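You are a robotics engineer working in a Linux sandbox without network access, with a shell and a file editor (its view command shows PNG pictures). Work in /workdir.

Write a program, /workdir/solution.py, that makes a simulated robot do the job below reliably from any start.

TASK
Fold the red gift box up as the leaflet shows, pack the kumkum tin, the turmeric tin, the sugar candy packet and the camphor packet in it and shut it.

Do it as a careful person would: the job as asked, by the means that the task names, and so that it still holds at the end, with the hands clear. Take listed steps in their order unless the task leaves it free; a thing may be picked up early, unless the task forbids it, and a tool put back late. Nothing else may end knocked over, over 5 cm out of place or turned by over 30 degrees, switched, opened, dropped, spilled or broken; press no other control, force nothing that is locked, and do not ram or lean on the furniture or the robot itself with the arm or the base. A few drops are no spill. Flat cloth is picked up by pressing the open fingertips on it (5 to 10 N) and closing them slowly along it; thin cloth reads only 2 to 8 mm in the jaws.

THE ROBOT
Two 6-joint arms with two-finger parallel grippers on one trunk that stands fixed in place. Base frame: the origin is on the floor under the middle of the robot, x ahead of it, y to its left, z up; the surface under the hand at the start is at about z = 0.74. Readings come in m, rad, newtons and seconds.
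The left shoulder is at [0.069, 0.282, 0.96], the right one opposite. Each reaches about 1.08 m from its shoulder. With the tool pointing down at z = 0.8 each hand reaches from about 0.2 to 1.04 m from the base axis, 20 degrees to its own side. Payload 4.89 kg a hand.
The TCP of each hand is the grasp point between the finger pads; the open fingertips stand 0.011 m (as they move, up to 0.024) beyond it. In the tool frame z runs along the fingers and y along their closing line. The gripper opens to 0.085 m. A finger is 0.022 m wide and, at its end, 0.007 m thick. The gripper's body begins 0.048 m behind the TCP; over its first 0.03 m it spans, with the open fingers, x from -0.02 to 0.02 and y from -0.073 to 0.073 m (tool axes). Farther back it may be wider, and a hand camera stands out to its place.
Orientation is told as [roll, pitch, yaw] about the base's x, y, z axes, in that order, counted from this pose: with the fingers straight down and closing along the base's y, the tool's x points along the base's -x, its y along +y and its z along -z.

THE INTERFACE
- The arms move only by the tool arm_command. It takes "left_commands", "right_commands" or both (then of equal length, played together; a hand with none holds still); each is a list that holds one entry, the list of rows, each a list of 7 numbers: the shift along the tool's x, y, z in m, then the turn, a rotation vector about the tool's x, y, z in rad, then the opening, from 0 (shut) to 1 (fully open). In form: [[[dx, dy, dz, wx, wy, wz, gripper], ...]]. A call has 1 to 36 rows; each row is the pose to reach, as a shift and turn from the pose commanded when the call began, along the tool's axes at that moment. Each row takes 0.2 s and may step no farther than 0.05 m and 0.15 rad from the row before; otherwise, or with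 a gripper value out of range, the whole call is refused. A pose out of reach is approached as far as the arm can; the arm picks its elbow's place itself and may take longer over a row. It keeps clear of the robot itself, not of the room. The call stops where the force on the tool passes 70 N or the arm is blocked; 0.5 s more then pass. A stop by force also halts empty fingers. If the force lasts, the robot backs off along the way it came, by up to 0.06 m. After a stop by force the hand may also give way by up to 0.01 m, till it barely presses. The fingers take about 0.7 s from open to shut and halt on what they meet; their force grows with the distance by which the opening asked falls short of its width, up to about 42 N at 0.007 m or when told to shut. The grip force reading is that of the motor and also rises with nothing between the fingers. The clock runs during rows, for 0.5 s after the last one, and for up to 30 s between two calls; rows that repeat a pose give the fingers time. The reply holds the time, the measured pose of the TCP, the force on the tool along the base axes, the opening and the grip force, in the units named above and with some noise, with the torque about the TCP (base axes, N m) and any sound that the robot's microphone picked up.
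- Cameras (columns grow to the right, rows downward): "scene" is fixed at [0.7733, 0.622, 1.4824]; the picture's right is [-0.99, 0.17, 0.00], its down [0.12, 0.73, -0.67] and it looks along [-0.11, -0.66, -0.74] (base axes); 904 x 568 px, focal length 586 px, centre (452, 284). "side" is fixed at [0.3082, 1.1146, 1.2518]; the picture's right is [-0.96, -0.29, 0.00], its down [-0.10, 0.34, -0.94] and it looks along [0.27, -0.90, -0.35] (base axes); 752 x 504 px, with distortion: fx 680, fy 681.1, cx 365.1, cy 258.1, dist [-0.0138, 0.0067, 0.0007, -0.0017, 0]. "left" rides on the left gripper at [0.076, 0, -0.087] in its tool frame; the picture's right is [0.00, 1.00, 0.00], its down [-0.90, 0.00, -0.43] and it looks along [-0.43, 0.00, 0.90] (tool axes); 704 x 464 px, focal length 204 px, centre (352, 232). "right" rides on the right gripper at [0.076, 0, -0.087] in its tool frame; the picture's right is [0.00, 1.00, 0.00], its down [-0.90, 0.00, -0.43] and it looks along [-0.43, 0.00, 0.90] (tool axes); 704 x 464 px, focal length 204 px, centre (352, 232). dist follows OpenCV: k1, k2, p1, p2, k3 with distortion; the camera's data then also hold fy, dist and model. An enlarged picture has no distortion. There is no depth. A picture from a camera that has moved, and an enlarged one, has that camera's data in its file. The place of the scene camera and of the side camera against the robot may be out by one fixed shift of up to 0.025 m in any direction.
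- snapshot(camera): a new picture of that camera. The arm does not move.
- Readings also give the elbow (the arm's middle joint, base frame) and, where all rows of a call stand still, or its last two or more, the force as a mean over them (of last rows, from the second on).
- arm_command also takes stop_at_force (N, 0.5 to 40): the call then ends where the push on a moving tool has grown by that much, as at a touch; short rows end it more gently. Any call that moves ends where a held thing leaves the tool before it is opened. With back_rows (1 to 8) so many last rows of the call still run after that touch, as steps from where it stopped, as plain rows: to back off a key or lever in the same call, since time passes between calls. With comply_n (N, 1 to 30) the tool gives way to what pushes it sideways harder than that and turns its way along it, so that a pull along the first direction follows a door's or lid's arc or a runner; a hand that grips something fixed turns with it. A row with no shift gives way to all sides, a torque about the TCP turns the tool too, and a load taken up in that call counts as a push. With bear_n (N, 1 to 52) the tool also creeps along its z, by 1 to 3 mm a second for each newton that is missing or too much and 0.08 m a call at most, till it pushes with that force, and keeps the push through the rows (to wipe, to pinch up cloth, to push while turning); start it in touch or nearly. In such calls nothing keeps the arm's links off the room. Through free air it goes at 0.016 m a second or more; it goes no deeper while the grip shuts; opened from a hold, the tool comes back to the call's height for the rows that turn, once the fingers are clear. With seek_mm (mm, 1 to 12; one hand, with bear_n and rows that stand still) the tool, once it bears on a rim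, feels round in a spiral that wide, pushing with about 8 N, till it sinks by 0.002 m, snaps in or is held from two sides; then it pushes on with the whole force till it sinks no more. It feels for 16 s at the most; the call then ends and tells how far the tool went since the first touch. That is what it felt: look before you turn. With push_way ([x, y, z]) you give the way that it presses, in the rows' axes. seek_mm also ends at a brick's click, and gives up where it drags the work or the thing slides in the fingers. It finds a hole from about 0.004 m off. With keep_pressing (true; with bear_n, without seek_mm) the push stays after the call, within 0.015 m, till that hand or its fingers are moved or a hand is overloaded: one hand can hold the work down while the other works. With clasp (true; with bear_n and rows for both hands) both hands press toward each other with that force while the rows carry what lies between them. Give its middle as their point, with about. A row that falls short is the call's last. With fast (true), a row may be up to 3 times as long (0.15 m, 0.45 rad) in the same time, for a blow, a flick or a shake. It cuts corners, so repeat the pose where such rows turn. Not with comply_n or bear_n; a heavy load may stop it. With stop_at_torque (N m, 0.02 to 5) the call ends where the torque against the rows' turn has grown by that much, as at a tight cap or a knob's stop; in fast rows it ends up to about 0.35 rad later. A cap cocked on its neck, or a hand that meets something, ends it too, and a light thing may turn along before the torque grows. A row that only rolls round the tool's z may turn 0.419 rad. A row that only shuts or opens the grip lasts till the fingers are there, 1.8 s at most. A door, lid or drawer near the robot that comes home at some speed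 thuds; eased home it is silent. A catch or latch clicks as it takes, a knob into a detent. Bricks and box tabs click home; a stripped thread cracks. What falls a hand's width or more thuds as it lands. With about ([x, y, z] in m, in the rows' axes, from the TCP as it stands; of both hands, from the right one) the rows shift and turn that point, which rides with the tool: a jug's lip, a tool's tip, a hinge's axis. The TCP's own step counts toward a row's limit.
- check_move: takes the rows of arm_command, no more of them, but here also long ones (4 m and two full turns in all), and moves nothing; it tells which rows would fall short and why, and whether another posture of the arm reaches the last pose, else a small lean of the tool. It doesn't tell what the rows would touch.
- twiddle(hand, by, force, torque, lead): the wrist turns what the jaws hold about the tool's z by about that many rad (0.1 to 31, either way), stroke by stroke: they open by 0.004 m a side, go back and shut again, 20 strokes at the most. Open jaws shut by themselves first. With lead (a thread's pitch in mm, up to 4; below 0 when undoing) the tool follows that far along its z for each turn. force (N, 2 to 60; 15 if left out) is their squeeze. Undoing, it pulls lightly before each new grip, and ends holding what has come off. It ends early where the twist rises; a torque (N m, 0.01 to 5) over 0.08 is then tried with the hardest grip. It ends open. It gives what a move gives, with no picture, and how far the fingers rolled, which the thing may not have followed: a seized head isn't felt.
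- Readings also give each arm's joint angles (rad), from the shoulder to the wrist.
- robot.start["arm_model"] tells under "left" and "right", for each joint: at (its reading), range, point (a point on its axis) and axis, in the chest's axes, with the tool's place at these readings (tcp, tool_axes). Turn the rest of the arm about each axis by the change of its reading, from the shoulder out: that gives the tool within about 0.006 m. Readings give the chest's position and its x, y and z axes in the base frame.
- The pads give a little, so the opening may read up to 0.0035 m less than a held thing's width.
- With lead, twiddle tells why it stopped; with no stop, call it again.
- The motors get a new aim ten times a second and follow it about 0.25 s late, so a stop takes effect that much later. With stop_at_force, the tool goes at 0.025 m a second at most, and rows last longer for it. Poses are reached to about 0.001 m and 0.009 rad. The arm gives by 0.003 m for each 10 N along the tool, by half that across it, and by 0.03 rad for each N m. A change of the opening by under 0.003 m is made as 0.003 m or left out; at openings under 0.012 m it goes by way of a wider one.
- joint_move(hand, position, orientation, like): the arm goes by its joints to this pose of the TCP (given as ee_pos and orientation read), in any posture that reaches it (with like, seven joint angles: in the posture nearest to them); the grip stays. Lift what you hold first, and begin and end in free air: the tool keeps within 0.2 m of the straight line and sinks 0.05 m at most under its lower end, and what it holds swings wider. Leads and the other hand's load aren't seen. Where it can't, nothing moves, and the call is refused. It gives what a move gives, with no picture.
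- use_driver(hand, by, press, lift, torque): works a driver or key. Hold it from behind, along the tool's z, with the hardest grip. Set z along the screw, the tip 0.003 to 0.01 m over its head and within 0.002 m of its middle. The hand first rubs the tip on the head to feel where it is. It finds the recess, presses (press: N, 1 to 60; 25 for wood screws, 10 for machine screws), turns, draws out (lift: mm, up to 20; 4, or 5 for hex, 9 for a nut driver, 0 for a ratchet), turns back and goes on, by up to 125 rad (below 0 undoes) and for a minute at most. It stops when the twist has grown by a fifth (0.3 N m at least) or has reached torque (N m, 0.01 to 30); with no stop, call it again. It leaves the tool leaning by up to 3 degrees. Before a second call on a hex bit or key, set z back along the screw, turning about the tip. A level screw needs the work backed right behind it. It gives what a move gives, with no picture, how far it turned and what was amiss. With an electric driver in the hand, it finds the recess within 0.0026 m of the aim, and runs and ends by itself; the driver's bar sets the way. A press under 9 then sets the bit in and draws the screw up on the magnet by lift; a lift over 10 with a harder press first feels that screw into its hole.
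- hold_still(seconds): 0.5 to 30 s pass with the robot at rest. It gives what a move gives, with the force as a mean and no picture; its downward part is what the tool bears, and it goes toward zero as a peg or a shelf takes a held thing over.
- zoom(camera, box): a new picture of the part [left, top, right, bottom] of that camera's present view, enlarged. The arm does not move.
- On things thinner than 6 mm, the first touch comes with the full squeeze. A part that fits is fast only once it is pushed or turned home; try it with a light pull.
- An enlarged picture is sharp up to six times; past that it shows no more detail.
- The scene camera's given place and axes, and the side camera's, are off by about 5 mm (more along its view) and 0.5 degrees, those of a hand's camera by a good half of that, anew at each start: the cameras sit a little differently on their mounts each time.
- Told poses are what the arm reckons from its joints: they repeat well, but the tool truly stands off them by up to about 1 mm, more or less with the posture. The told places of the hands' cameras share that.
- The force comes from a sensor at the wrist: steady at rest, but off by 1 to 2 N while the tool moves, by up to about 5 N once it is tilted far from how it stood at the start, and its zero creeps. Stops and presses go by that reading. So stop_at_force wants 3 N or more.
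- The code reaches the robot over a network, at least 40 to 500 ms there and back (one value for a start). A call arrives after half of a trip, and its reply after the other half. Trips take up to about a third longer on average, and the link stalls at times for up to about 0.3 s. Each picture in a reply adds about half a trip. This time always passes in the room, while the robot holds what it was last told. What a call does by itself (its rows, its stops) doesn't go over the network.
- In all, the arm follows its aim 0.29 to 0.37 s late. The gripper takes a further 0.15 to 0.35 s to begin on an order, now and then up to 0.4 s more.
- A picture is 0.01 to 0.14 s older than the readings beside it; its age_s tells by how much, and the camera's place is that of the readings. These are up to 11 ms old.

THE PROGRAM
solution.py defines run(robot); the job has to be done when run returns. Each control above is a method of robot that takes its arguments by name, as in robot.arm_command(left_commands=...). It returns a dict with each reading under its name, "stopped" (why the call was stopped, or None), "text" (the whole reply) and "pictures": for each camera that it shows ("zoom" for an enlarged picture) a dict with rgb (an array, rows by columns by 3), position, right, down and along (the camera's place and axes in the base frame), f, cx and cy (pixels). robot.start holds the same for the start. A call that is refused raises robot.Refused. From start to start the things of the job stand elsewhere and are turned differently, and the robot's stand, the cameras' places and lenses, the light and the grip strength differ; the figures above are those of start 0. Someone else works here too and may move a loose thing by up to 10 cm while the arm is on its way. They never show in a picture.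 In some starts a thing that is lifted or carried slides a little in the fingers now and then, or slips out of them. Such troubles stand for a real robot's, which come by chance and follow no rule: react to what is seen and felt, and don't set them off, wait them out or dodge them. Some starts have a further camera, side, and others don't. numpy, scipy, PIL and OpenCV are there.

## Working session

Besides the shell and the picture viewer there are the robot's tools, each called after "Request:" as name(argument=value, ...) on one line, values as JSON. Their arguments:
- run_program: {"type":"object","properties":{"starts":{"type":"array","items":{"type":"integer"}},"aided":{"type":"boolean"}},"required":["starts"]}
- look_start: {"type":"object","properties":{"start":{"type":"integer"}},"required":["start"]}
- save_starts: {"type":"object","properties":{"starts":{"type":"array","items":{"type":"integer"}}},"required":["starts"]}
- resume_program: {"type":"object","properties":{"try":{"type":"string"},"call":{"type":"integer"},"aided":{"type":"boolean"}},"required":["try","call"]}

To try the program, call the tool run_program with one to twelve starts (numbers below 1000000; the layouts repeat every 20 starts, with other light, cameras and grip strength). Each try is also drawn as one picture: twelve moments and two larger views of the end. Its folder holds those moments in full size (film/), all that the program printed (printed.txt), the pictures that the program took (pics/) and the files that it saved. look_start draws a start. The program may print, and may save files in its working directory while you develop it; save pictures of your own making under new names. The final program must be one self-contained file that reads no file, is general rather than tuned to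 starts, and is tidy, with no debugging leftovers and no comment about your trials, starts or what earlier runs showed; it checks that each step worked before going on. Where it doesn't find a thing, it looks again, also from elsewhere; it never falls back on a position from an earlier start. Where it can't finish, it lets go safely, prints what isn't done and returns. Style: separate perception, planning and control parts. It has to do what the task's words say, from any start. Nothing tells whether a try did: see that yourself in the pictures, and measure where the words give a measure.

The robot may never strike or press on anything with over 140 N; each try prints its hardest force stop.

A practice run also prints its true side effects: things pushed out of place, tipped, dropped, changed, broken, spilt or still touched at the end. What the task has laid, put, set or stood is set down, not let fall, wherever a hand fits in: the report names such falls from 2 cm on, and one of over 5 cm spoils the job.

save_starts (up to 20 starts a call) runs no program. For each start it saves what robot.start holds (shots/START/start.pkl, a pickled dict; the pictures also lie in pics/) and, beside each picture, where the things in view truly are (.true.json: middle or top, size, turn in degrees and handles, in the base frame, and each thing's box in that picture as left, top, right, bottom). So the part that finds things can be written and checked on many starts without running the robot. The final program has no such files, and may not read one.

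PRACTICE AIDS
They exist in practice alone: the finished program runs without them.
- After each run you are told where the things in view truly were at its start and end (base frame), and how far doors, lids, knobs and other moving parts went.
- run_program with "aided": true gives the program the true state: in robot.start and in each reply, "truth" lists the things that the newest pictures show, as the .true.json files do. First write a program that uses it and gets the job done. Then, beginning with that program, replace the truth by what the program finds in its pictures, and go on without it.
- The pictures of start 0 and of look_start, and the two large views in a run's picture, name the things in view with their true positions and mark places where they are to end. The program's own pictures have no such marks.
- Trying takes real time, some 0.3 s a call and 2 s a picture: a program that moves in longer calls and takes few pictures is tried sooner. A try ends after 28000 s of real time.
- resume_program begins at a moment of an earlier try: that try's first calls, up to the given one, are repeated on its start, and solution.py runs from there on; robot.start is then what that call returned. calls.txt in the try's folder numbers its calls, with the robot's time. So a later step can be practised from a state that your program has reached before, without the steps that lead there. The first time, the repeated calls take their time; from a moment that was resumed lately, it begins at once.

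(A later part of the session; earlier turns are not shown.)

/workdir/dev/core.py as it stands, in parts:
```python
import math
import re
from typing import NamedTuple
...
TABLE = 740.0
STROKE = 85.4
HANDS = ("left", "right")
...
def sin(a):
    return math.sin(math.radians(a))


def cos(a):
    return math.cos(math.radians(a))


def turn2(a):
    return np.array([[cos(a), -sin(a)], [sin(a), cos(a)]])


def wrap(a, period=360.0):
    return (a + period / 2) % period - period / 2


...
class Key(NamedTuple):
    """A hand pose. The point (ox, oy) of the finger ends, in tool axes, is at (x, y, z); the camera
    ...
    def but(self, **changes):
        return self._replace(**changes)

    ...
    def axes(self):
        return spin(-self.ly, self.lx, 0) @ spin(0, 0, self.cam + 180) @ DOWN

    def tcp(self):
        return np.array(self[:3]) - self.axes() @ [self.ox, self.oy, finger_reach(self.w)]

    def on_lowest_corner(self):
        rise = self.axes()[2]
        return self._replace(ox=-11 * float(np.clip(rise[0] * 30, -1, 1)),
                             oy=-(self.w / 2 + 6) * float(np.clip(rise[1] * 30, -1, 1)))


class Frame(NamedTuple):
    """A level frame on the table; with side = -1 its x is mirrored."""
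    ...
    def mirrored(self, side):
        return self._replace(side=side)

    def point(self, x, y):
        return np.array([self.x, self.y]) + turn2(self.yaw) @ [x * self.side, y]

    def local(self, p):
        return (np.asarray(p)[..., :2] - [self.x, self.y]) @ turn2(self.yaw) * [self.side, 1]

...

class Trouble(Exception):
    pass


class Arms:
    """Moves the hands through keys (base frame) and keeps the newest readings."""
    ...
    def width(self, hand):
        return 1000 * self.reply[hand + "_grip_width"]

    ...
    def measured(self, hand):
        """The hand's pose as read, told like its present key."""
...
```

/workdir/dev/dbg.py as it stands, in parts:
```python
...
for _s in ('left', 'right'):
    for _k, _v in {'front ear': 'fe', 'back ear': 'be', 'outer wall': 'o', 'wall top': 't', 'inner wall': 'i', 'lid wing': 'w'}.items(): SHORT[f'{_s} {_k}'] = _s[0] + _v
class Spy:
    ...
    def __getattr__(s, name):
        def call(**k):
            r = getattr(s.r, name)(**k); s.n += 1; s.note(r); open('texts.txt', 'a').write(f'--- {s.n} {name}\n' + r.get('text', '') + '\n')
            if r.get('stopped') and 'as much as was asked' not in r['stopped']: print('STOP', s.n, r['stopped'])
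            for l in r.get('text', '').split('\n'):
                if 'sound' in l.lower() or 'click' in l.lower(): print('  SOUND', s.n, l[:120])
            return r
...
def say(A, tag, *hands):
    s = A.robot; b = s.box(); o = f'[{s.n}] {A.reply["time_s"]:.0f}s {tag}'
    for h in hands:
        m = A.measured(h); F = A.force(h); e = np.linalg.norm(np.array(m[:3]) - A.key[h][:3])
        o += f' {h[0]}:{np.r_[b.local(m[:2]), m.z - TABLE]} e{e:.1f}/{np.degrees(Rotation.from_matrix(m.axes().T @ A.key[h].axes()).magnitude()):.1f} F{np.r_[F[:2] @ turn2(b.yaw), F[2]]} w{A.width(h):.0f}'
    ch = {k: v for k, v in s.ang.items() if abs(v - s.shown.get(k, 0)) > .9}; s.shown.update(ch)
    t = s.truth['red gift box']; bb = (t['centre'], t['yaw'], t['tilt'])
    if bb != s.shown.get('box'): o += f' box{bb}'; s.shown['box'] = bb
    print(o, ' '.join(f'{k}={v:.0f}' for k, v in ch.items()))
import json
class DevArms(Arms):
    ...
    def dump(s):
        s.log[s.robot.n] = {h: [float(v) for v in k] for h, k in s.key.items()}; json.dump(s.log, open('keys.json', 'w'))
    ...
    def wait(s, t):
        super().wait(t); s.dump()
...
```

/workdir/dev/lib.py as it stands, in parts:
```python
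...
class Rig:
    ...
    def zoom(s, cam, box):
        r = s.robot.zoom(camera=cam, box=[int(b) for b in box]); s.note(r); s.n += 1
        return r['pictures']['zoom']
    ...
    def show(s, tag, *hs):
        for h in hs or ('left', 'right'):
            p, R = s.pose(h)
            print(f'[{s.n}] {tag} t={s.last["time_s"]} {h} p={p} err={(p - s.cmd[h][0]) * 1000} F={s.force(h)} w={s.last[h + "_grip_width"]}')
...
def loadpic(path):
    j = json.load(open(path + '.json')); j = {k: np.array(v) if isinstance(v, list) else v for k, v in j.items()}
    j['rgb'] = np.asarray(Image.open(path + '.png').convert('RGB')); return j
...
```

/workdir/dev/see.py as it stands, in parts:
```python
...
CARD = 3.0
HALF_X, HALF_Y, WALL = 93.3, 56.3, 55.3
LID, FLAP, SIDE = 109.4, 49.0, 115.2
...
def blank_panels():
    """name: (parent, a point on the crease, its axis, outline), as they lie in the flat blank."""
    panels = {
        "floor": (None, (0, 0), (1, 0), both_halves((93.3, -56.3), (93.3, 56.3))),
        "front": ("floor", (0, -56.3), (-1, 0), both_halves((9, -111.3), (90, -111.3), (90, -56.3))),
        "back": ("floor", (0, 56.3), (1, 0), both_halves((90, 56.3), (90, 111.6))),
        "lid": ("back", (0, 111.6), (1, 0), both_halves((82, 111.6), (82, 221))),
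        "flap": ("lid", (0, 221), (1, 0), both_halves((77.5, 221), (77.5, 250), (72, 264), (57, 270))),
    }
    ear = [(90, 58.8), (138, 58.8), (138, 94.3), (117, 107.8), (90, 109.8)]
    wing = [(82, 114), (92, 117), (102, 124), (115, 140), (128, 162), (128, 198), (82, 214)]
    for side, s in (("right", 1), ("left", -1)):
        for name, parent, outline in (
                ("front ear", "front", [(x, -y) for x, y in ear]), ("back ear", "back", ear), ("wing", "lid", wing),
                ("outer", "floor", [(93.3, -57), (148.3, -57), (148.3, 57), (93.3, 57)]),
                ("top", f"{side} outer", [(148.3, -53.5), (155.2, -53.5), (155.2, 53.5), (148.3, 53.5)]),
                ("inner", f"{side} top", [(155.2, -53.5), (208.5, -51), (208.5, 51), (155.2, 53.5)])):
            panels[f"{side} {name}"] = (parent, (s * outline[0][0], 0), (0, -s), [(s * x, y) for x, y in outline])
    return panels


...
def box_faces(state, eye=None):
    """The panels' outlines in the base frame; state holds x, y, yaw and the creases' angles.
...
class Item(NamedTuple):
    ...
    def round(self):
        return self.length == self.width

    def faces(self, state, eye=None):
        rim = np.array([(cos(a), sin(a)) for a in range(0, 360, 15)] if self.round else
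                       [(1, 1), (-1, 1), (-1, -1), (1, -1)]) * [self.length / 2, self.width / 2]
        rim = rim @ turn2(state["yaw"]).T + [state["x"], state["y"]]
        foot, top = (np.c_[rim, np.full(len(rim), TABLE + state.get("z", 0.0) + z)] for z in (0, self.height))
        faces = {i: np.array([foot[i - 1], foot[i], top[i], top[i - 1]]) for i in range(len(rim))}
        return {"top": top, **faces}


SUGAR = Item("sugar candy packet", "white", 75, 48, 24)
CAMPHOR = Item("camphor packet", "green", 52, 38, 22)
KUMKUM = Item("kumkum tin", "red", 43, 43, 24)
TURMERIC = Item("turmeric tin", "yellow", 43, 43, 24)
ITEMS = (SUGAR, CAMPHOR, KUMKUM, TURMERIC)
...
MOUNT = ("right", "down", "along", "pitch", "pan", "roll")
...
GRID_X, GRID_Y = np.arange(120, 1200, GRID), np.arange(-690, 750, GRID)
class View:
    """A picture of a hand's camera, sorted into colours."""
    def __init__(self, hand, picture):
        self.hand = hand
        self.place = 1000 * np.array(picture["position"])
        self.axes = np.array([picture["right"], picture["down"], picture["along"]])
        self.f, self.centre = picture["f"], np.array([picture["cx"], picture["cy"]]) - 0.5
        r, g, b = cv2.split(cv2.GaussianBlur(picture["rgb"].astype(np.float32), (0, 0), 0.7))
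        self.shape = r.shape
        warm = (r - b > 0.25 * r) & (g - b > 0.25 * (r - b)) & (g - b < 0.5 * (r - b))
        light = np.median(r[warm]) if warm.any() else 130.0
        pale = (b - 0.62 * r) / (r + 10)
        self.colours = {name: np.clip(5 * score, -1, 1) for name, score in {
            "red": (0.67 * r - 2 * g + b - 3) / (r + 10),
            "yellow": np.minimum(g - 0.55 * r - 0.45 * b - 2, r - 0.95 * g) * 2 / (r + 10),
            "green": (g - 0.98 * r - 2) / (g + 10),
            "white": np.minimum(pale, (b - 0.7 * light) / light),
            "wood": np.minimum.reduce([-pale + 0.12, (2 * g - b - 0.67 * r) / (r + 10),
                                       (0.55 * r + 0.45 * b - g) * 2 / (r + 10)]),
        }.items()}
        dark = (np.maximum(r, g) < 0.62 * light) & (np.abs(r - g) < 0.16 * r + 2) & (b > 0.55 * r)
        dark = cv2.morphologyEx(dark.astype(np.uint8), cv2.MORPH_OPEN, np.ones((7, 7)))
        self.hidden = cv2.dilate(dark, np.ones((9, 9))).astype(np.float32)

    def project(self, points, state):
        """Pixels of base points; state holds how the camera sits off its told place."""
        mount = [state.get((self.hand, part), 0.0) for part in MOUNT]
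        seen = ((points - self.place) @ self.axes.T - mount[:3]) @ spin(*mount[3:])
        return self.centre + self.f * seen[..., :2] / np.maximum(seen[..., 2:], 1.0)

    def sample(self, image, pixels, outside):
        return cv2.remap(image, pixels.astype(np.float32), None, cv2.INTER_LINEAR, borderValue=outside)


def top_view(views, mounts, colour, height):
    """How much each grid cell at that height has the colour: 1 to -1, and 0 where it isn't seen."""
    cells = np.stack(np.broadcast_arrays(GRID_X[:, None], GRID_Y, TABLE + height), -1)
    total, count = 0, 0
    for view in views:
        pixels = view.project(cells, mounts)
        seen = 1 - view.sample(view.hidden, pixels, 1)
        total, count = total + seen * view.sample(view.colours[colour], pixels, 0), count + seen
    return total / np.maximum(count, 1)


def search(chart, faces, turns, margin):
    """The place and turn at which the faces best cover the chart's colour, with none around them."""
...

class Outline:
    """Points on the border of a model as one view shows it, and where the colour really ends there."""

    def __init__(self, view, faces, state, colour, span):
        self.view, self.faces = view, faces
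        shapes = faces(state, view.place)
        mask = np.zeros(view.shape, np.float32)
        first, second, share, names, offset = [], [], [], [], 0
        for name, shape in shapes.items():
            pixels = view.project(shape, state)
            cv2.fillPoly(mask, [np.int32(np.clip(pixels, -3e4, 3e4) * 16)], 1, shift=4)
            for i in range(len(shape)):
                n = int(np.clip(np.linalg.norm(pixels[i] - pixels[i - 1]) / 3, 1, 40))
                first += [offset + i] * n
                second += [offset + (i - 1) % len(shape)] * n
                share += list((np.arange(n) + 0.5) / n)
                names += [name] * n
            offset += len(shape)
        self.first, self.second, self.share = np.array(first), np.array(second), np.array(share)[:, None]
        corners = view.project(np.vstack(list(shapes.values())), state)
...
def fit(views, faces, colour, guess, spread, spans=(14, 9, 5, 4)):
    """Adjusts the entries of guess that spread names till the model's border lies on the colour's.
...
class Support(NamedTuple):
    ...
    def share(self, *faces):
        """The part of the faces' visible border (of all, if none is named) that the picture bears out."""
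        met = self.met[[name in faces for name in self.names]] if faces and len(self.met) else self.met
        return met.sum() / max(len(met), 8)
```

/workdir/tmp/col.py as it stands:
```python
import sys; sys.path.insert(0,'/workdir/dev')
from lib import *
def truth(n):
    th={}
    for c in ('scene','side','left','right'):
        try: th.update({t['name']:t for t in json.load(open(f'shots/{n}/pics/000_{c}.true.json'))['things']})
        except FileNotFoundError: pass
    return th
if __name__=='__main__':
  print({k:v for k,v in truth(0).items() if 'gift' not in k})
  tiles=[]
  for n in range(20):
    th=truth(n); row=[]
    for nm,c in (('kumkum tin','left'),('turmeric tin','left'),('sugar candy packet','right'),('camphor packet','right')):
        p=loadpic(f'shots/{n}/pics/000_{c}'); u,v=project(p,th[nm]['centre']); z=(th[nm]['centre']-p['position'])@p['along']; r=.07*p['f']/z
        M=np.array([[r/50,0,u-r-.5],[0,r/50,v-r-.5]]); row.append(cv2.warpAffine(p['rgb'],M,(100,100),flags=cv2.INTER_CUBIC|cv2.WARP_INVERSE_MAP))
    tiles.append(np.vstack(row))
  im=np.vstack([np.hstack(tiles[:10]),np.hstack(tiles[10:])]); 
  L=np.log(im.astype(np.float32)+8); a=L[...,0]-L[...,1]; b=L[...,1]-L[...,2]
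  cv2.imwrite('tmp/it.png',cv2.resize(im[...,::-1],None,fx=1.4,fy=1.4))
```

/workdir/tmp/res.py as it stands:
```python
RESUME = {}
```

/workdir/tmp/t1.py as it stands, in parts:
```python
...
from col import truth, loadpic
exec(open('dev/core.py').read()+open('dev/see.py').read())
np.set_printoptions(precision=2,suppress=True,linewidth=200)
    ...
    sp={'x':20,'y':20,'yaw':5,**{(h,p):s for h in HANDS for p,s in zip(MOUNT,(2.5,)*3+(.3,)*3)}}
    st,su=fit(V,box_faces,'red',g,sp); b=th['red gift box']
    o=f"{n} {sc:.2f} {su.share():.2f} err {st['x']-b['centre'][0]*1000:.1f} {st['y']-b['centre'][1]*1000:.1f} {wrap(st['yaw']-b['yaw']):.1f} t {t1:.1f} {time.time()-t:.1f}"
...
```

```bash
cd /workdir; cat > tmp/t3.py <<'EOF'
import sys,time,glob; sys.path.insert(0,'/workdir/tmp')
from t1 import *
tiles=[]
for n in (6,7,12,18):
    d=f'runs/042_start{n}/pics/'
    fs=sorted(glob.glob(d+'*.png')); 
    if n==6: print([f.split('/')[-1] for f in fs])
    row=[cv2.resize(cv2.imread(f),(352,232),interpolation=cv2.INTER_AREA) for f in fs if f.split('/')[-1][:3] in ('002','003','006','007')]
    tiles.append(np.hstack(row[:4]))
cv2.imwrite('tmp/a.png',np.vstack(tiles))
EOF
python3 tmp/t3.py; grep -n "def loadpic" -A8 dev/lib.py; cat runs/042_start6/calls.txt | cut -c1-100 | head -30; grep -A6 "check_move" runs/043_start7/texts.txt | head -12
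```

```text
['000_left.png', '000_right.png', '000_scene.png', '000_side.png', '002_left.png', '003_right.png', '006_left.png', '007_right.png', '010_left.png', '011_zoom.png', '012_right.png', '013_zoom.png', '015_left.png', '016_zoom.png', '017_right.png', '018_zoom.png']
84:def loadpic(path):
85-    j = json.load(open(path + '.json')); j = {k: np.array(v) if isinstance(v, list) else v for k, v in j.items()}
86-    j['rgb'] = np.asarray(Image.open(path + '.png').convert('RGB')); return j
87-def tiplen(g):
88-    w = 0.0854 * g
89-    return 0.0097 + math.sqrt(0.0575 ** 2 - (0.037 - (0.0854 - w) / 2) ** 2) - 0.044
90-def T(P, R, g, off=(0, 0, 0)):
91-    """waypoint that puts the finger-end point (off from the middle of the tips) at P"""
92-    return (np.array(P, float) - R @ (np.array([0, 0, tiplen(g)]) + off), R, g)
1 2.5 s arm_command
2 2.6 s snapshot
3 2.9 s snapshot
4 6.8 s arm_command
5 7.0 s snapshot
6 7.3 s snapshot
7 12.3 s arm_command
8 12.4 s snapshot
9 12.7 s zoom
10 12.9 s snapshot
11 13.2 s zoom
12 15.5 s arm_command
13 15.7 s snapshot
14 15.9 s zoom
15 16.2 s snapshot
16 16.4 s zoom
--- 2 check_move
every row is in reach
--- 3 check_move
every row is in reach
--- 4 check_move
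every row is in reach
--- 5 check_move
every row is in reach
--- 6 check_move
every row is in reach
--- 7 check_move
every row is in reach
```

View /workdir/tmp/a.png

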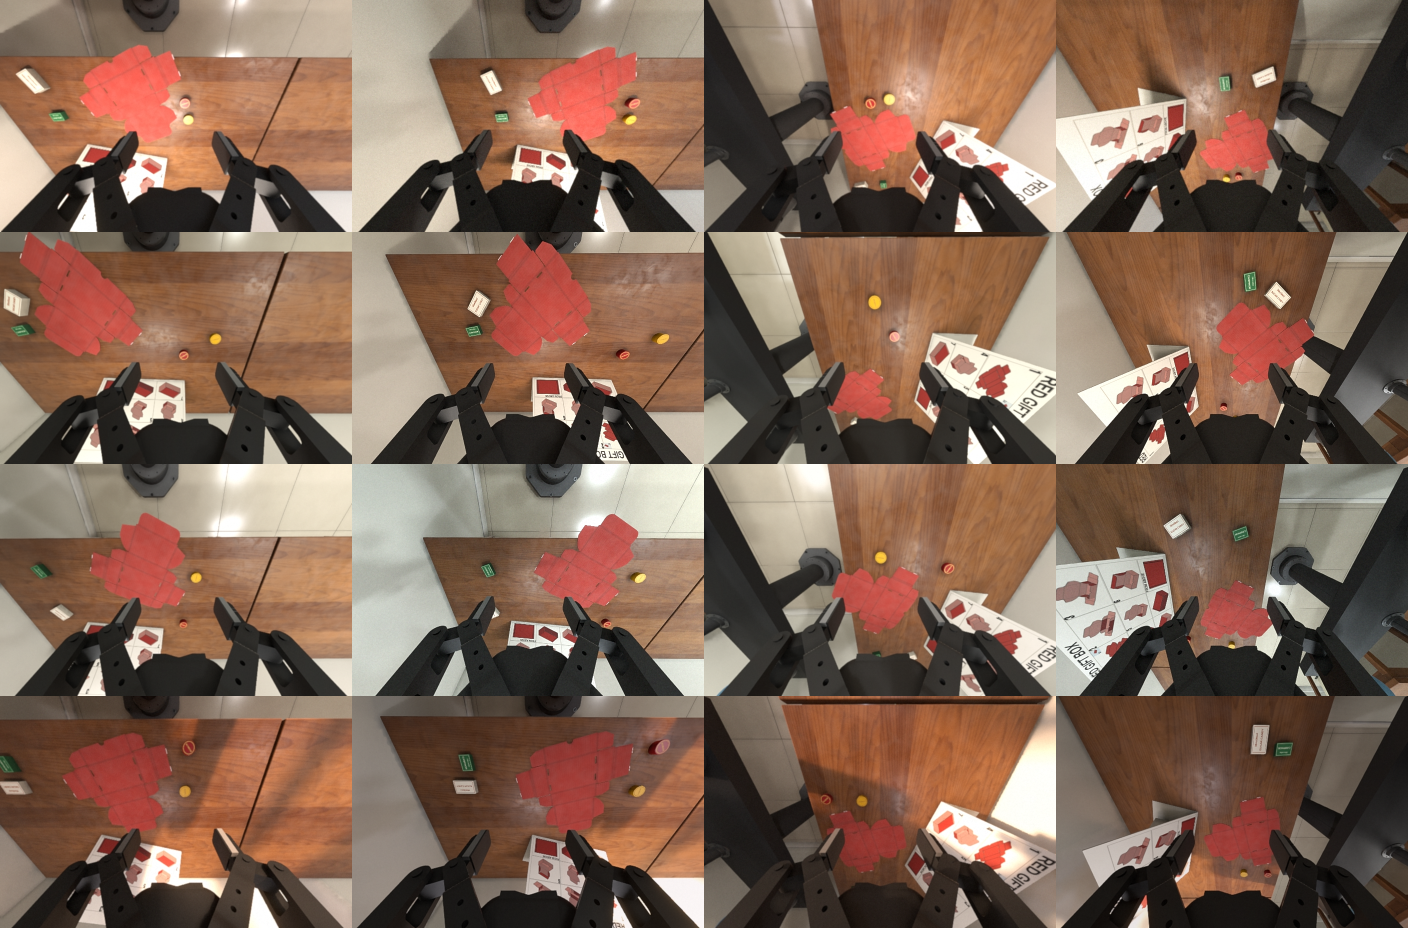

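```bash
cd /workdir; cat > tmp/t4.py <<'EOF'
import sys,time,glob; sys.path.insert(0,'/workdir/tmp')
from t1 import *
tiles=[]
for n in (6,7,12,18):
    d=f'runs/042_start{n}/pics/'; th=truth(n); row=[]
    for f in ('002_left','003_right','006_left','010_left','011_zoom'):
        p=loadpic(d+f); c=np.array(th['kumkum tin']['centre'])-p['position']; z=c@p['along']; u=p['cx']+p['f']*(c@p['right'])/z; v=p['cy']+p['f']*(c@p['down'])/z; r=.05*p['f']/z
        M=np.array([[r/65,0,u-r-.5],[0,r/65,v-r-.5]]); row.append(cv2.warpAffine(p['rgb'],M,(130,130),flags=cv2.INTER_CUBIC|cv2.WARP_INVERSE_MAP))
    im=np.hstack(row); r,g,b=cv2.split(cv2.GaussianBlur(im.astype(np.float32),(0,0),1))
    hue=(g-b)/(r-b+8)
    tiles.append(np.hstack([im,cv2.cvtColor(np.uint8(np.clip(hue*400+60,0,255)),cv2.COLOR_GRAY2RGB)]))
    print(n,p['rgb'].shape,[ (round(float(np.median(hue[55:75,130*i+55:130*i+75])),2),round(float(np.median(hue[:15,130*i:130*i+130])),2)) for i in range(5)])
cv2.imwrite('tmp/a.png',np.vstack(tiles)[...,::-1])
EOF
python3 tmp/t4.py
```

```text
6 (464, 704, 3) [(0.29, 0.34), (0.24, 0.35), (0.22, 0.34), (0.1, 0.32), (0.05, 0.32)]
7 (464, 704, 3) [(0.18, 0.33), (0.21, 0.31), (0.18, 0.32), (0.05, 0.33), (-0.0, 0.32)]
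12 (464, 704, 3) [(0.21, 0.34), (0.15, 0.35), (0.16, 0.36), (0.11, 0.33), (-0.02, 0.32)]
18 (464, 704, 3) [(0.1, 0.3), (0.01, 0.21), (0.25, 0.31), (0.16, 0.25), (0.04, 0.24)]
```

View /workdir/tmp/a.png

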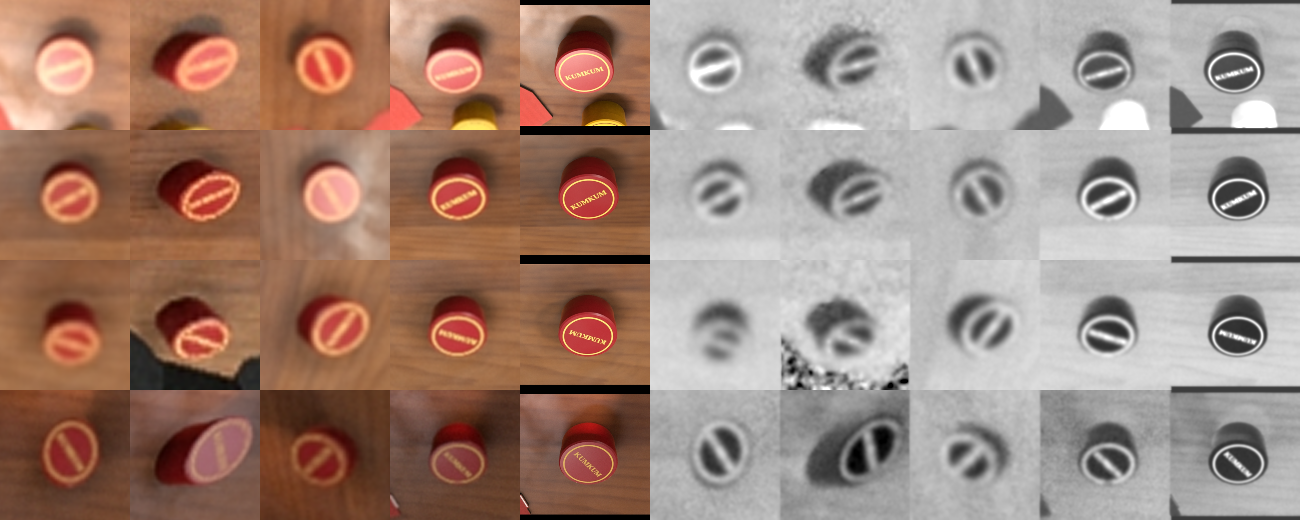

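```bash
cd /workdir; cat > tmp/t5.py <<'EOF'
import sys,time,glob; sys.path.insert(0,'/workdir/tmp')
from t1 import *
GRID=2.0; GRID_X, GRID_Y = np.arange(120, 1200, GRID), np.arange(-690, 750, GRID)
import t1; t1.GRID=GRID; t1.GRID_X=GRID_X; t1.GRID_Y=GRID_Y
def ring(V,M,P):
    for v,p in zip(V,P):
        r,g,b=cv2.split(cv2.GaussianBlur(p['rgb'].astype(np.float32),(0,0),.5))
        v.colours['gold']=np.clip((g-b)/(np.abs(r-b)+10),0,.6)
    c=top_view(V,M,'gold',24)
    i,j=np.mgrid[-12:13,-12:13]*GRID; R=np.hypot(i,j); a=(np.arctan2(i,j)/np.pi*3+6).astype(int)%6
    f=lambda m:cv2.filter2D(c,-1,np.float32(m/m.sum()))
    rim=np.exp(-((R-18.3)/1.3)**2); ins=(R>8)&(R<15)
    s=np.sort([f(rim*(a==k))-f(ins*(a==k)) for k in range(6)],0)
    return s[:4].mean(0)-np.maximum(f(ins)-.28,0)
sets=[(n,[(c,loadpic(f'shots/{n}/pics/000_{c}')) for c in HANDS]) for n in range(20)]
for n in (6,7,12,18):
    d=f'runs/042_start{n}/pics/'
    sets+=[(n,[(f.split('_')[1],loadpic(d+f)) for f in ('002_left','003_right','006_left','007_right')]),(n,[('left',loadpic(d+'010_left'))])]
for n,S in sets:
    th=truth(n); V=[View(c,p) for c,p in S]
    if len(V)>1:
        sc,g=search(top_view(V,{},'red',3),box_faces,range(0,360,10),20)
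        sp={'x':20,'y':20,'yaw':5,**{(h,p):s for h in HANDS for p,s in zip(MOUNT,(2.5,)*3+(.3,)*3)}}
        st,su=fit(V,box_faces,'red',g,sp); M={k:v for k,v in st.items() if isinstance(k,tuple)}
    s=ring(V,M,[p for c,p in S]); t=np.array(th['kumkum tin']['centre'][:2])*1000
    near=np.hypot(GRID_X[:,None]-t[0],GRID_Y-t[1])<12
    a=np.where(near,s,-1); i,j=np.unravel_index(a.argmax(),a.shape); ok=(GRID_X[:,None]>380)&(GRID_X[:,None]<1000)&(abs(GRID_Y)<560); b=np.where(~near&ok,s,-1); k,l=np.unravel_index(b.argmax(),a.shape)
    print(n,len(V),'%.3f'%a.max(),np.array([GRID_X[i],GRID_Y[j]])-t,'false %.3f'%b.max(),GRID_X[k],GRID_Y[l])
EOF
python3 tmp/t5.py
```

```text
0 2 0.215 [1. 0.] false 0.108 774.0 -388.0
1 2 0.152 [0. 1.] false 0.112 954.0 266.0
2 2 0.133 [0. 4.] false 0.071 818.0 26.0
3 2 0.138 [0. 0.] false 0.106 458.0 424.0
4 2 0.201 [3. 2.] false 0.087 982.0 -122.0
5 2 0.094 [0. 4.] false 0.099 986.0 -252.0
6 2 0.150 [-3. -1.] false 0.106 984.0 -172.0
7 2 0.095 [-2.  6.] false 0.083 998.0 202.0
8 2 0.100 [-1. -3.] false 0.108 998.0 -436.0
9 2 0.148 [1. 1.] false 0.086 790.0 74.0
10 2 0.098 [-1.  1.] false 0.102 924.0 160.0
11 2 0.141 [1. 2.] false 0.110 728.0 -350.0
12 2 0.070 [7. 4.] false 0.149 482.0 -350.0
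13 2 0.178 [1. 0.] false 0.120 890.0 -296.0
14 2 0.108 [1. 2.] false 0.118 438.0 434.0
15 2 0.134 [1. 2.] false 0.182 422.0 402.0
16 2 0.110 [3. 3.] false 0.162 382.0 -364.0
17 2 0.189 [0. 0.] false 0.092 866.0 -250.0
18 2 0.180 [-1.  2.] false 0.078 914.0 100.0
19 2 0.135 [2. 0.] false 0.078 968.0 16.0
6 4 0.083 [ 1. -1.] false 0.073 980.0 128.0
6 1 0.161 [ 3. -1.] false 0.108 624.0 236.0
7 4 0.082 [0. 0.] false 0.156 888.0 8.0
7 1 0.254 [0. 0.] false 0.150 822.0 128.0
12 4 0.087 [3. 2.] false 0.101 876.0 14.0
12 1 0.227 [1. 2.] false 0.154 942.0 238.0
18 4 0.095 [-1.  2.] false 0.123 994.0 76.0
18 1 0.197 [-1.  2.] false 0.077 434.0 246.0
```

```bash
cd /workdir; cat > tmp/t6.py <<'EOF'
import sys,time,glob; sys.path.insert(0,'/workdir/tmp')
from t1 import *
def prep(V,P,st):
    for v,p in zip(V,P):
        r,g,b=cv2.split(cv2.GaussianBlur(p['rgb'].astype(np.float32),(0,0),.7))
        hue=(g-b)/(np.abs(r-b)+8); warm=(r-b>.25*r)&(hue>.15)&(hue<.5); w=np.median(hue[warm])
        s=np.clip(np.minimum((.62*w-hue)*12,(r-1.2*g-3)/(r+10)*10),-1,1)
        v.colours['crimson']=cv2.morphologyEx(s,cv2.MORPH_CLOSE,cv2.getStructuringElement(cv2.MORPH_ELLIPSE,(9,9)))
        m=np.zeros(v.shape,np.float32)
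        for f in box_faces(st,v.place).values(): cv2.fillPoly(m,[np.int32(np.clip(v.project(f,st),-3e4,3e4)*16)],1,shift=4)
        v.hidden=np.maximum(v.hidden,cv2.dilate(m,np.ones((5,5))))
sets=[(n,[(c,loadpic(f'shots/{n}/pics/000_{c}')) for c in HANDS]) for n in range(20)]
for n in (6,7,12,18):
    d=f'runs/042_start{n}/pics/'
    sets+=[(n,[(f.split('_')[1],loadpic(d+f)) for f in ('002_left','003_right','006_left','007_right')]),(n,[('left',loadpic(d+'010_left'))])]
for n,S in sets:
    th=truth(n); V=[View(c,p) for c,p in S]
    if len(V)>1:
        sc,g=search(top_view(V,{},'red',3),box_faces,range(0,360,10),20)
        sp={'x':20,'y':20,'yaw':5,**{(h,p):s for h in HANDS for p,s in zip(MOUNT,(2.5,)*3+(.3,)*3)}}
        st,su=fit(V,box_faces,'red',g,sp); M={k:v for k,v in st.items() if isinstance(k,tuple)}
    prep(V,[p for c,p in S],st); o=f'{n} {len(V)}'
    for it in (KUMKUM._replace(colour='crimson'),)+ITEMS[:2]+ITEMS[3:]:
        t=np.array(th[it.name]['centre'][:2])*1000
        c=top_view(V,M,it.colour,it.height*.8); wood=top_view(V,M,'wood',0)
        seen=c!=0; ch=np.where(seen,np.where(c>-.6,c+.6,-np.clip(wood+.3,-.5,1)),0).astype(np.float32)
        s2,g=search(ch,it.faces,[0] if it.round else range(0,180,15),18)
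        s,su=fit(V,it.faces,it.colour,{**M,**g},{'x':10,'y':10,'yaw':10},(6,4,3))
        near=np.hypot(GRID_X[:,None]-t[0],GRID_Y-t[1])<60
        s3,g3=search(np.where(near,0,ch).astype(np.float32),it.faces,[0] if it.round else range(0,180,15),18)
        o+=f" |{it.name[:3]} {s2:.2f}/{s3:.2f} {su.share():.2f} {s['x']-t[0]:.0f} {s['y']-t[1]:.0f}"
    print(o)
EOF
python3 tmp/t6.py
```

```text
0 2 |kum 0.97/0.50 0.63 1 -1 |sug 1.03/0.66 1.00 2 0 |cam 1.09/0.49 0.92 1 1 |tur 0.76/0.49 0.79 1 2
1 2 |kum 0.95/0.51 0.71 1 -0 |sug 0.84/0.66 0.75 0 -2 |cam 0.84/0.48 0.98 -1 -1 |tur 0.78/0.41 0.81 1 2
2 2 |kum 0.82/0.52 0.71 -2 0 |sug 0.91/0.59 0.74 2 2 |cam 0.86/0.43 0.88 2 2 |tur 0.85/0.47 0.72 2 4
3 2 |kum 0.82/0.66 0.73 -5 -3 |sug 1.03/0.70 0.76 2 1 |cam 0.79/0.46 0.99 1 2 |tur 0.82/0.49 0.82 3 -1
4 2 |kum 1.04/0.55 0.70 2 4 |sug 0.72/0.65 0.94 2 3 |cam 1.01/0.47 0.96 1 3 |tur 0.87/0.50 0.70 2 1
5 2 |kum 0.85/0.49 0.65 0 2 |sug 0.91/0.69 0.89 -0 -1 |cam 0.91/0.42 0.94 -0 -2 |tur 0.78/0.40 0.74 -1 3
6 2 |kum 0.89/0.54 0.59 -3 3 |sug 1.11/0.63 1.00 -2 -0 |cam 0.98/0.51 0.91 -2 -0 |tur 0.71/0.46 0.65 -3 -0
7 2 |kum 0.75/0.50 0.59 -7 2 |sug 0.84/0.73 0.92 -3 3 |cam 0.93/0.54 0.92 -4 4 |tur 0.74/0.42 0.93 -3 8
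8 2 |kum 0.84/0.49 0.72 -6 -5 |sug 0.71/0.69 0.98 1 -7 |cam 0.77/0.54 1.00 0 -6 |tur 0.76/0.49 0.92 -5 -2
9 2 |kum 0.90/0.45 0.60 -1 -5 |sug 1.00/0.62 0.96 -3 1 |cam 0.77/0.50 0.96 -2 0 |tur 0.68/0.42 0.82 -0 1
10 2 |kum 0.86/0.49 0.60 -1 2 |sug 0.91/0.63 0.73 -0 -4 |cam 1.03/0.43 1.00 -3 -1 |tur 0.83/0.43 0.83 -2 0
11 2 |kum 0.93/0.51 0.62 2 4 |sug 0.86/0.76 0.66 -2 3 |cam 1.05/0.42 1.00 -1 3 |tur 0.87/0.48 0.67 1 0
12 2 |kum 0.87/0.50 0.40 -19 7 |sug 0.69/0.69 0.30 139 480 |cam 0.85/0.48 0.83 4 2 |tur 0.79/0.51 0.91 4 5
13 2 |kum 0.85/0.49 0.75 0 3 |sug 0.75/0.72 0.87 0 -2 |cam 0.74/0.41 0.91 1 -2 |tur 0.76/0.39 0.76 0 -0
14 2 |kum 0.82/0.52 0.64 -1 -0 |sug 0.82/0.64 0.85 -1 -1 |cam 0.83/0.46 0.93 2 -1 |tur 0.71/0.46 0.85 1 4
15 2 |kum 0.86/0.44 0.65 -0 -2 |sug 0.71/0.57 0.93 2 -2 |cam 0.90/0.46 0.98 1 -1 |tur 0.71/0.36 0.79 3 2
16 2 |kum 0.83/0.62 0.72 0 0 |sug 0.78/0.63 0.89 3 -1 |cam 0.91/0.60 0.94 1 -2 |tur 1.00/0.44 0.97 2 3
17 2 |kum 0.94/0.51 0.84 1 -1 |sug 0.78/0.72 0.68 1 -4 |cam 0.79/0.44 0.37 2 -7 |tur 0.77/0.50 0.74 2 -2
18 2 |kum 0.88/0.52 0.62 -1 3 |sug 1.11/0.62 0.99 -1 -1 |cam 1.09/0.42 0.99 -3 -1 |tur 0.90/0.47 0.99 -1 1
19 2 |kum 0.87/0.49 0.60 -0 -4 |sug 0.88/0.65 0.86 3 1 |cam 0.85/0.44 0.95 2 -0 |tur 0.72/0.45 0.92 0 0
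6 4 |kum 0.73/0.47 0.44 0 -7 |sug 0.97/0.71 0.79 -0 -1 |cam 0.90/0.43 0.88 1 -1 |tur 0.83/0.37 0.75 1 -1
6 1 |kum 0.93/0.52 0.59 -2 -1 |sug 0.64/0.64 0.13 328 241 |cam 0.52/0.52 0.00 41 574 |tur 0.86/0.39 0.68 4 -1
7 4 |kum 0.74/0.54 0.54 -2 2 |sug 0.84/0.77 0.86 1 -2 |cam 0.94/0.52 0.96 0 -0 |tur 0.89/0.44 0.84 1 2
7 1 |kum 1.02/0.57 0.57 -7 -1 |sug 0.68/0.68 0.29 371 588 |cam 0.55/0.55 0.00 39 797 |tur 0.74/0.41 0.81 -1 1
12 4 |kum 0.74/0.48 0.55 1 2 |sug 0.74/0.67 0.84 4 -1 |cam 0.85/0.45 0.90 1 -0 |tur 0.79/0.42 0.86 1 1
12 1 |kum 1.02/0.43 0.48 -5 1 |sug 0.71/0.71 0.14 138 483 |cam 0.46/0.46 0.00 319 607 |tur 0.42/0.42 0.00 283 -47
18 4 |kum 0.64/0.47 0.52 2 5 |sug 0.78/0.73 0.73 -0 -3 |cam 0.71/0.38 0.85 -1 -3 |tur 0.73/0.42 0.82 -1 2
18 1 |kum 0.71/0.38 0.46 -9 -1 |sug 0.56/0.56 0.26 573 1009 |cam 0.41/0.41 0.00 -44 658 |tur 0.55/0.34 0.71 -2 1
```

```bash
cd /workdir; mkdir -p old; cp dev/see.py dev/core.py old/; python3 - <<'EOF'
s=open('dev/see.py').read()
s=s.replace('KUMKUM = Item("kumkum tin", "red"','KUMKUM = Item("kumkum tin", "crimson"')
s=s.replace('''        return {"top": top, **faces}
''','''        return {"top": top, **faces}

    def footprint(self, state):
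        rim = self.faces(state)["top"][:, :2]
        return np.linspace(rim, np.roll(rim, 1, 0), 9).reshape(-1, 2)
''')
s=s.replace('''        pale = (b - 0.62 * r) / (r + 10)
''','''        pale, hue = (b - 0.62 * r) / (r + 10), (g - b) / (np.abs(r - b) + 8)
        brown = np.median(hue[warm]) if warm.any() else 0.32
''')
s=s.replace('''            "yellow": np.minimum(g''','''            "crimson": np.minimum(2.4 * (0.62 * brown - hue), 2 * (r - 1.2 * g - 3) / (r + 10)),
            "yellow": np.minimum(g''')
s=s.replace('''        }.items()}
''','''        }.items()}
        self.colours["crimson"] = cv2.morphologyEx(self.colours["crimson"], cv2.MORPH_CLOSE,
                                                   cv2.getStructuringElement(cv2.MORPH_ELLIPSE, (9, 9)))
        self.colours["gold"] = np.clip(hue, 0, 0.6)
''')
s=s.replace('''borderValue=outside)

''','''borderValue=outside)

    def silhouette(self, faces, state):
        mask = np.zeros(self.shape, np.float32)
        for face in faces.values():
            cv2.fillPoly(mask, [np.int32(np.clip(self.project(face, state), -3e4, 3e4) * 16)], 1, shift=4)
        return mask

    def behind(self, faces, state):
        """This view without what the faces cover."""
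        view = copy.copy(self)
        view.hidden = np.maximum(self.hidden, cv2.dilate(self.silhouette(faces, state), np.ones((5, 5))))
        return view

''')
s=s.replace('def top_view(views, mounts, colour, height):','def top_view(views, mounts, colour, height, xs=GRID_X, ys=GRID_Y):').replace('GRID_X[:, None], GRID_Y, TABLE + height','xs[:, None], ys, TABLE + height')
s=s.replace('''        mask = np.zeros(view.shape, np.float32)
        first''','''        mask = view.silhouette(shapes, state)
        first''').replace('''            cv2.fillPoly(mask, [np.int32(np.clip(pixels, -3e4, 3e4) * 16)], 1, shift=4)
            for i''','''            for i''')
s=s.replace('''class Outline:''','''def sweep(views, faces, colour, guess, choices):
    """Tries the values that choices lists for each entry in turn, and keeps those that cover most of the colour.
    What the views don't tell stays as guessed."""
    evidence = [view.colours[colour] * (1 - view.hidden) for view in views]

    def cover(state):
        return sum(cv2.mean(seen * view.silhouette(faces(state, view.place), state))[0]
                   for view, seen in zip(views, evidence))

    state = dict(guess)
    for name, values in choices:
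        scores = np.array([cover({**state, name: value}) for value in values])
        state[name] = float(values[np.argmax(scores / (abs(scores.max()) + 1e-9) - 4e-5 * np.abs(values - guess[name]))])
    return state


def find_ring(views, mounts, near, height, reach):
    """How clear the gold ring on the kumkum tin's lid is, and its place, within reach of a place."""
    steps = np.arange(-reach - 22.0, reach + 23.0)
    gold = top_view(views, mounts, "gold", height, near["x"] + steps, near["y"] + steps)
    i, j = np.mgrid[-22:23, -22:23]
    radius, sector = np.hypot(i, j), (np.arctan2(i, j) * 3 / math.pi + 6).astype(int) % 6
    ring, field = np.exp(-((radius - 18.3) / 1.2) ** 2), (radius > 11) & (radius < 15.5)

    def mean(weights):
        return cv2.filter2D(gold, -1, np.float32(weights / weights.sum()))[22:-22, 22:-22]

    contrast = np.sort([mean(ring * (sector == k)) - mean(field * (sector == k)) for k in range(6)], 0)
    match = contrast[1:4].mean(0) - np.maximum(mean(field) - 0.28, 0)
    i, j = np.unravel_index(match.argmax(), match.shape)
    return float(match[i, j]), {"x": near["x"] + i - reach, "y": near["y"] + j - reach, "yaw": 0.0}


class Outline:''')
s+='''

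class Eyes:
    """Finds the things with the two hand cameras."""

    def __init__(self, robot):
        self.robot = robot
        self.mounts = {}

    def view(self, hand):
        return View(hand, self.robot.snapshot(camera=hand)["pictures"][hand])

    def closer(self, view, near, radius):
        """An enlarged picture of a place, from a camera that still stands as in view."""
        around = np.array([near["x"], near["y"], TABLE + 15]) + radius * np.vstack([view.axes[:2], -view.axes[:2]])
        pixels = np.clip(view.project(around, self.mounts), 0, view.shape[::-1]).astype(int)
        if np.ptp(pixels, axis=0).min() < 16:
            return view
        picture = self.robot.zoom(camera=view.hand, box=[*pixels.min(0).tolist(), *pixels.max(0).tolist()])
        return View(view.hand, picture["pictures"]["zoom"])

    def find_blank(self, views):
        """The flat blank, or None. Its outline also tells how the cameras sit on the hands."""
        score, guess = search(top_view(views, self.mounts, "red", CARD), box_faces, range(0, 360, 5), 20)
        mounts = {(hand, part): size for hand in HANDS for part, size in zip(MOUNT, (2.5, 2.5, 2.5, 0.3, 0.3, 0.3))}
        state, support = fit(views, box_faces, "red", guess, {"x": 20, "y": 20, "yaw": 5, **mounts})
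        if score < 0.5 or support.share() < 0.65:
            return None
        self.mounts = {name: state[name] for name in mounts}
        return self._own(state)

    def table_edge(self, views, box):
        """The x of the table's near edge."""
        views = [view.behind(box_faces(box), self.mounts) for view in views]
        wood = top_view(views, self.mounts, "wood", 0)[GRID_X < box["x"] + 30][:, np.abs(GRID_Y) < 480]
        step = np.where(wood[4:] * wood[:-4] != 0, wood[4:] - wood[:-4], 0).sum(1)
        i = 3 + step[3:-4].argmax()
        return float(np.average(GRID_X[i - 1:i + 6], weights=step[i - 3:i + 4].clip(1e-6)))

    def box(self, views, last, creases=()):
        """The box near where it was last, with the named creases measured anew; or None."""
        state = {**self.mounts, **last}
        place = [(name, last[name] + np.arange(-half, half + 1, step))
                 for name, half, step in (("x", 120, 8), ("y", 120, 8), ("yaw", 45, 5))]
        angles = [(name, last.get(name, 0.0) + np.arange(-135, 91, 7.5)) for name in creases]
        for choices in (angles, 2 * place + angles + place):
            guess = sweep(views, box_faces, "red", {**dict.fromkeys(creases, 0.0), **state}, choices)
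            spread = {"x": 6, "y": 6, "yaw": 2, **dict.fromkeys(creases, 4),
                      **{name: 2 for name in ("front", "back", "lid") if last.get(name) and name not in creases}}
            if last.get("back") and "lid" not in spread:
                spread["lid"] = 3
            found, support = fit(views, box_faces, "red", guess, spread, spans=(8, 5, 4, 3))
            self.share = support.share()
            if support.share() > 0.55:
                return self._own(found)
        return None

    def item(self, item, views, near, reach=20):
        """The item, measured near a place; or None."""
        if item is KUMKUM:
            score, state = find_ring(views, self.mounts, near, near.get("z", 0.0) + item.height, reach)
            self.share = score
            return {**near, **state} if score > 0.1 else None
        state, support = fit(views, item.faces, item.colour, {**self.mounts, **near},
                             {"x": 8, "y": 8, "yaw": 8}, spans=(12, 7, 4, 3))
        self.share = support.share()
        return self._own(state) if support.share() > 0.45 else None

    def find_item(self, item, views, box, edge):
        """The item anywhere on the table beside the box; or None."""
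        views = [view.behind(box_faces(box), self.mounts) for view in views]
        colour = top_view(views, self.mounts, item.colour, 0.8 * item.height)
        wood = top_view(views, self.mounts, "wood", 0)
        chart = np.float32(np.where(colour > -0.6, colour + 0.6, -np.clip(wood + 0.3, -0.5, 1)) * (colour != 0))
        chart[(GRID_X < edge) | (GRID_X > edge + 600)] = 0
        for _ in range(4):
            score, guess = search(chart, item.faces, [0] if item.round else range(0, 180, 15), 18)
            if score < 0.55:
                return None
            state = guess if item is KUMKUM else self.item(item, views, guess)
            if state:
                return state
            chart[np.hypot(GRID_X[:, None] - guess["x"], GRID_Y - guess["y"]) < 50] = 0
        return None

    def packed(self, item, views, box, near=None):
        """The item on the floor of the open box; or None."""
        faces = box_faces(box)
        views = [view.behind({name: faces[name] for name in ("front", f"{view.hand} outer", f"{view.hand} top")},
                             self.mounts) for view in views]
        if item is KUMKUM:
            return self.item(item, views, {"x": box["x"], "y": box["y"], "z": CARD}, 70)
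        chart = top_view(views, self.mounts, item.colour, CARD + 0.8 * item.height)
        chart[np.hypot(GRID_X[:, None] - box["x"], GRID_Y - box["y"]) > 100] = 0
        score, guess = search(chart, item.faces, [0] if item.round else range(0, 180, 10), 10)
        return self.item(item, views, {**guess, "z": CARD}) if score > 0.3 else None

    @staticmethod
    def _own(state):
        return {name: float(value) for name, value in state.items() if isinstance(name, str)}
'''
open('dev/see.py','w').write(s)
c=open('dev/core.py').read()
c=c.replace('import math\n','import copy\nimport math\n').replace('''class Trouble(Exception):
    pass
''','''class Setback(Exception):
    """An attempt went wrong."""
''')
open('dev/core.py','w').write(c)
EOF
cat > dev/plan.py <<'EOF'


# ---------------------------------------------------------------- planning
# Keys are in the box frame (x to the right along the front wall, y toward the lid) and for the right hand;
# the left hand takes them mirrored.

SIGN = {"right": 1, "left": -1}
OTHER = {"right": "left", "left": "right"}
FACING = -90.0          # the box's yaw when its front wall faces the robot
OVERHANG = 21.0         # how far the flat front wall is to stand out over the table's edge
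WORK_X = 530.0          # the box's nearest place at which the leaning hands stay clear of the trunk
HUB = (0.0, 46.0)       # the middle of the smallest circle round the flat blank
LEAN = 13.0             # a carrying hand leans so much, to pass the standing lid

PERCH = Key(200, -45, 170)
HOLD_BLANK = Key(10, 15, CARD, -90, 32, 12).on_lowest_corner()
HOLD_AHEAD = Key(0, -20, CARD, -90, 25, -12).on_lowest_corner()
HOLD_SIDE = Key(140, -20, CARD, -90, 42, -8).on_lowest_corner()
HOLD_FLOOR = Key(48, -5, CARD, 0, 10, -8).on_lowest_corner()
HOLD_RIM = Key(87, -18, 61, 0, 22, 0, 50, -11)
HOLD_RIM_WIDE = HOLD_RIM.but(y=-8, w=70)

# Where each item is set down, and where a packet's inner face is then pushed to, out of the tins' way.
SLOTS = {SUGAR: (26, -2), CAMPHOR: (-31, -2), TURMERIC: (-5, 27), KUMKUM: (-5, -22)}
PUSHED_TO = {SUGAR: 27.5, CAMPHOR: -37.5}


def place_of(state):
    return np.array([state["x"], state["y"]])


def shoulder(hand):
    return np.array([69.0, -282.0 * SIGN[hand]])


def in_reach(hand, key):
    wrist = key.tcp() - 240 * key.axes()[:, 2]
    return np.linalg.norm(wrist[:2] - shoulder(hand)) < 905


def laid_out(edge):
    """The flat blank's frame for folding."""
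    return Frame(edge + HALF_Y + CARD / 2 + WALL - 1.8 - OVERHANG, 0.0, FACING)


def turning_place(edge):
    return np.array([edge + 205.0, 0.0])


def distance_to_route(points, box, edge):
    """How far points are from the way that the blank's hub goes."""
    stations = [Frame(box["x"], box["y"], box["yaw"]).point(*HUB), turning_place(edge), laid_out(edge).point(*HUB)]
    route = np.linspace(stations, np.roll(stations, 1, 0), 12).reshape(-1, 2)
    return np.linalg.norm(np.asarray(points)[..., None, :] - route, axis=-1).min(-1)


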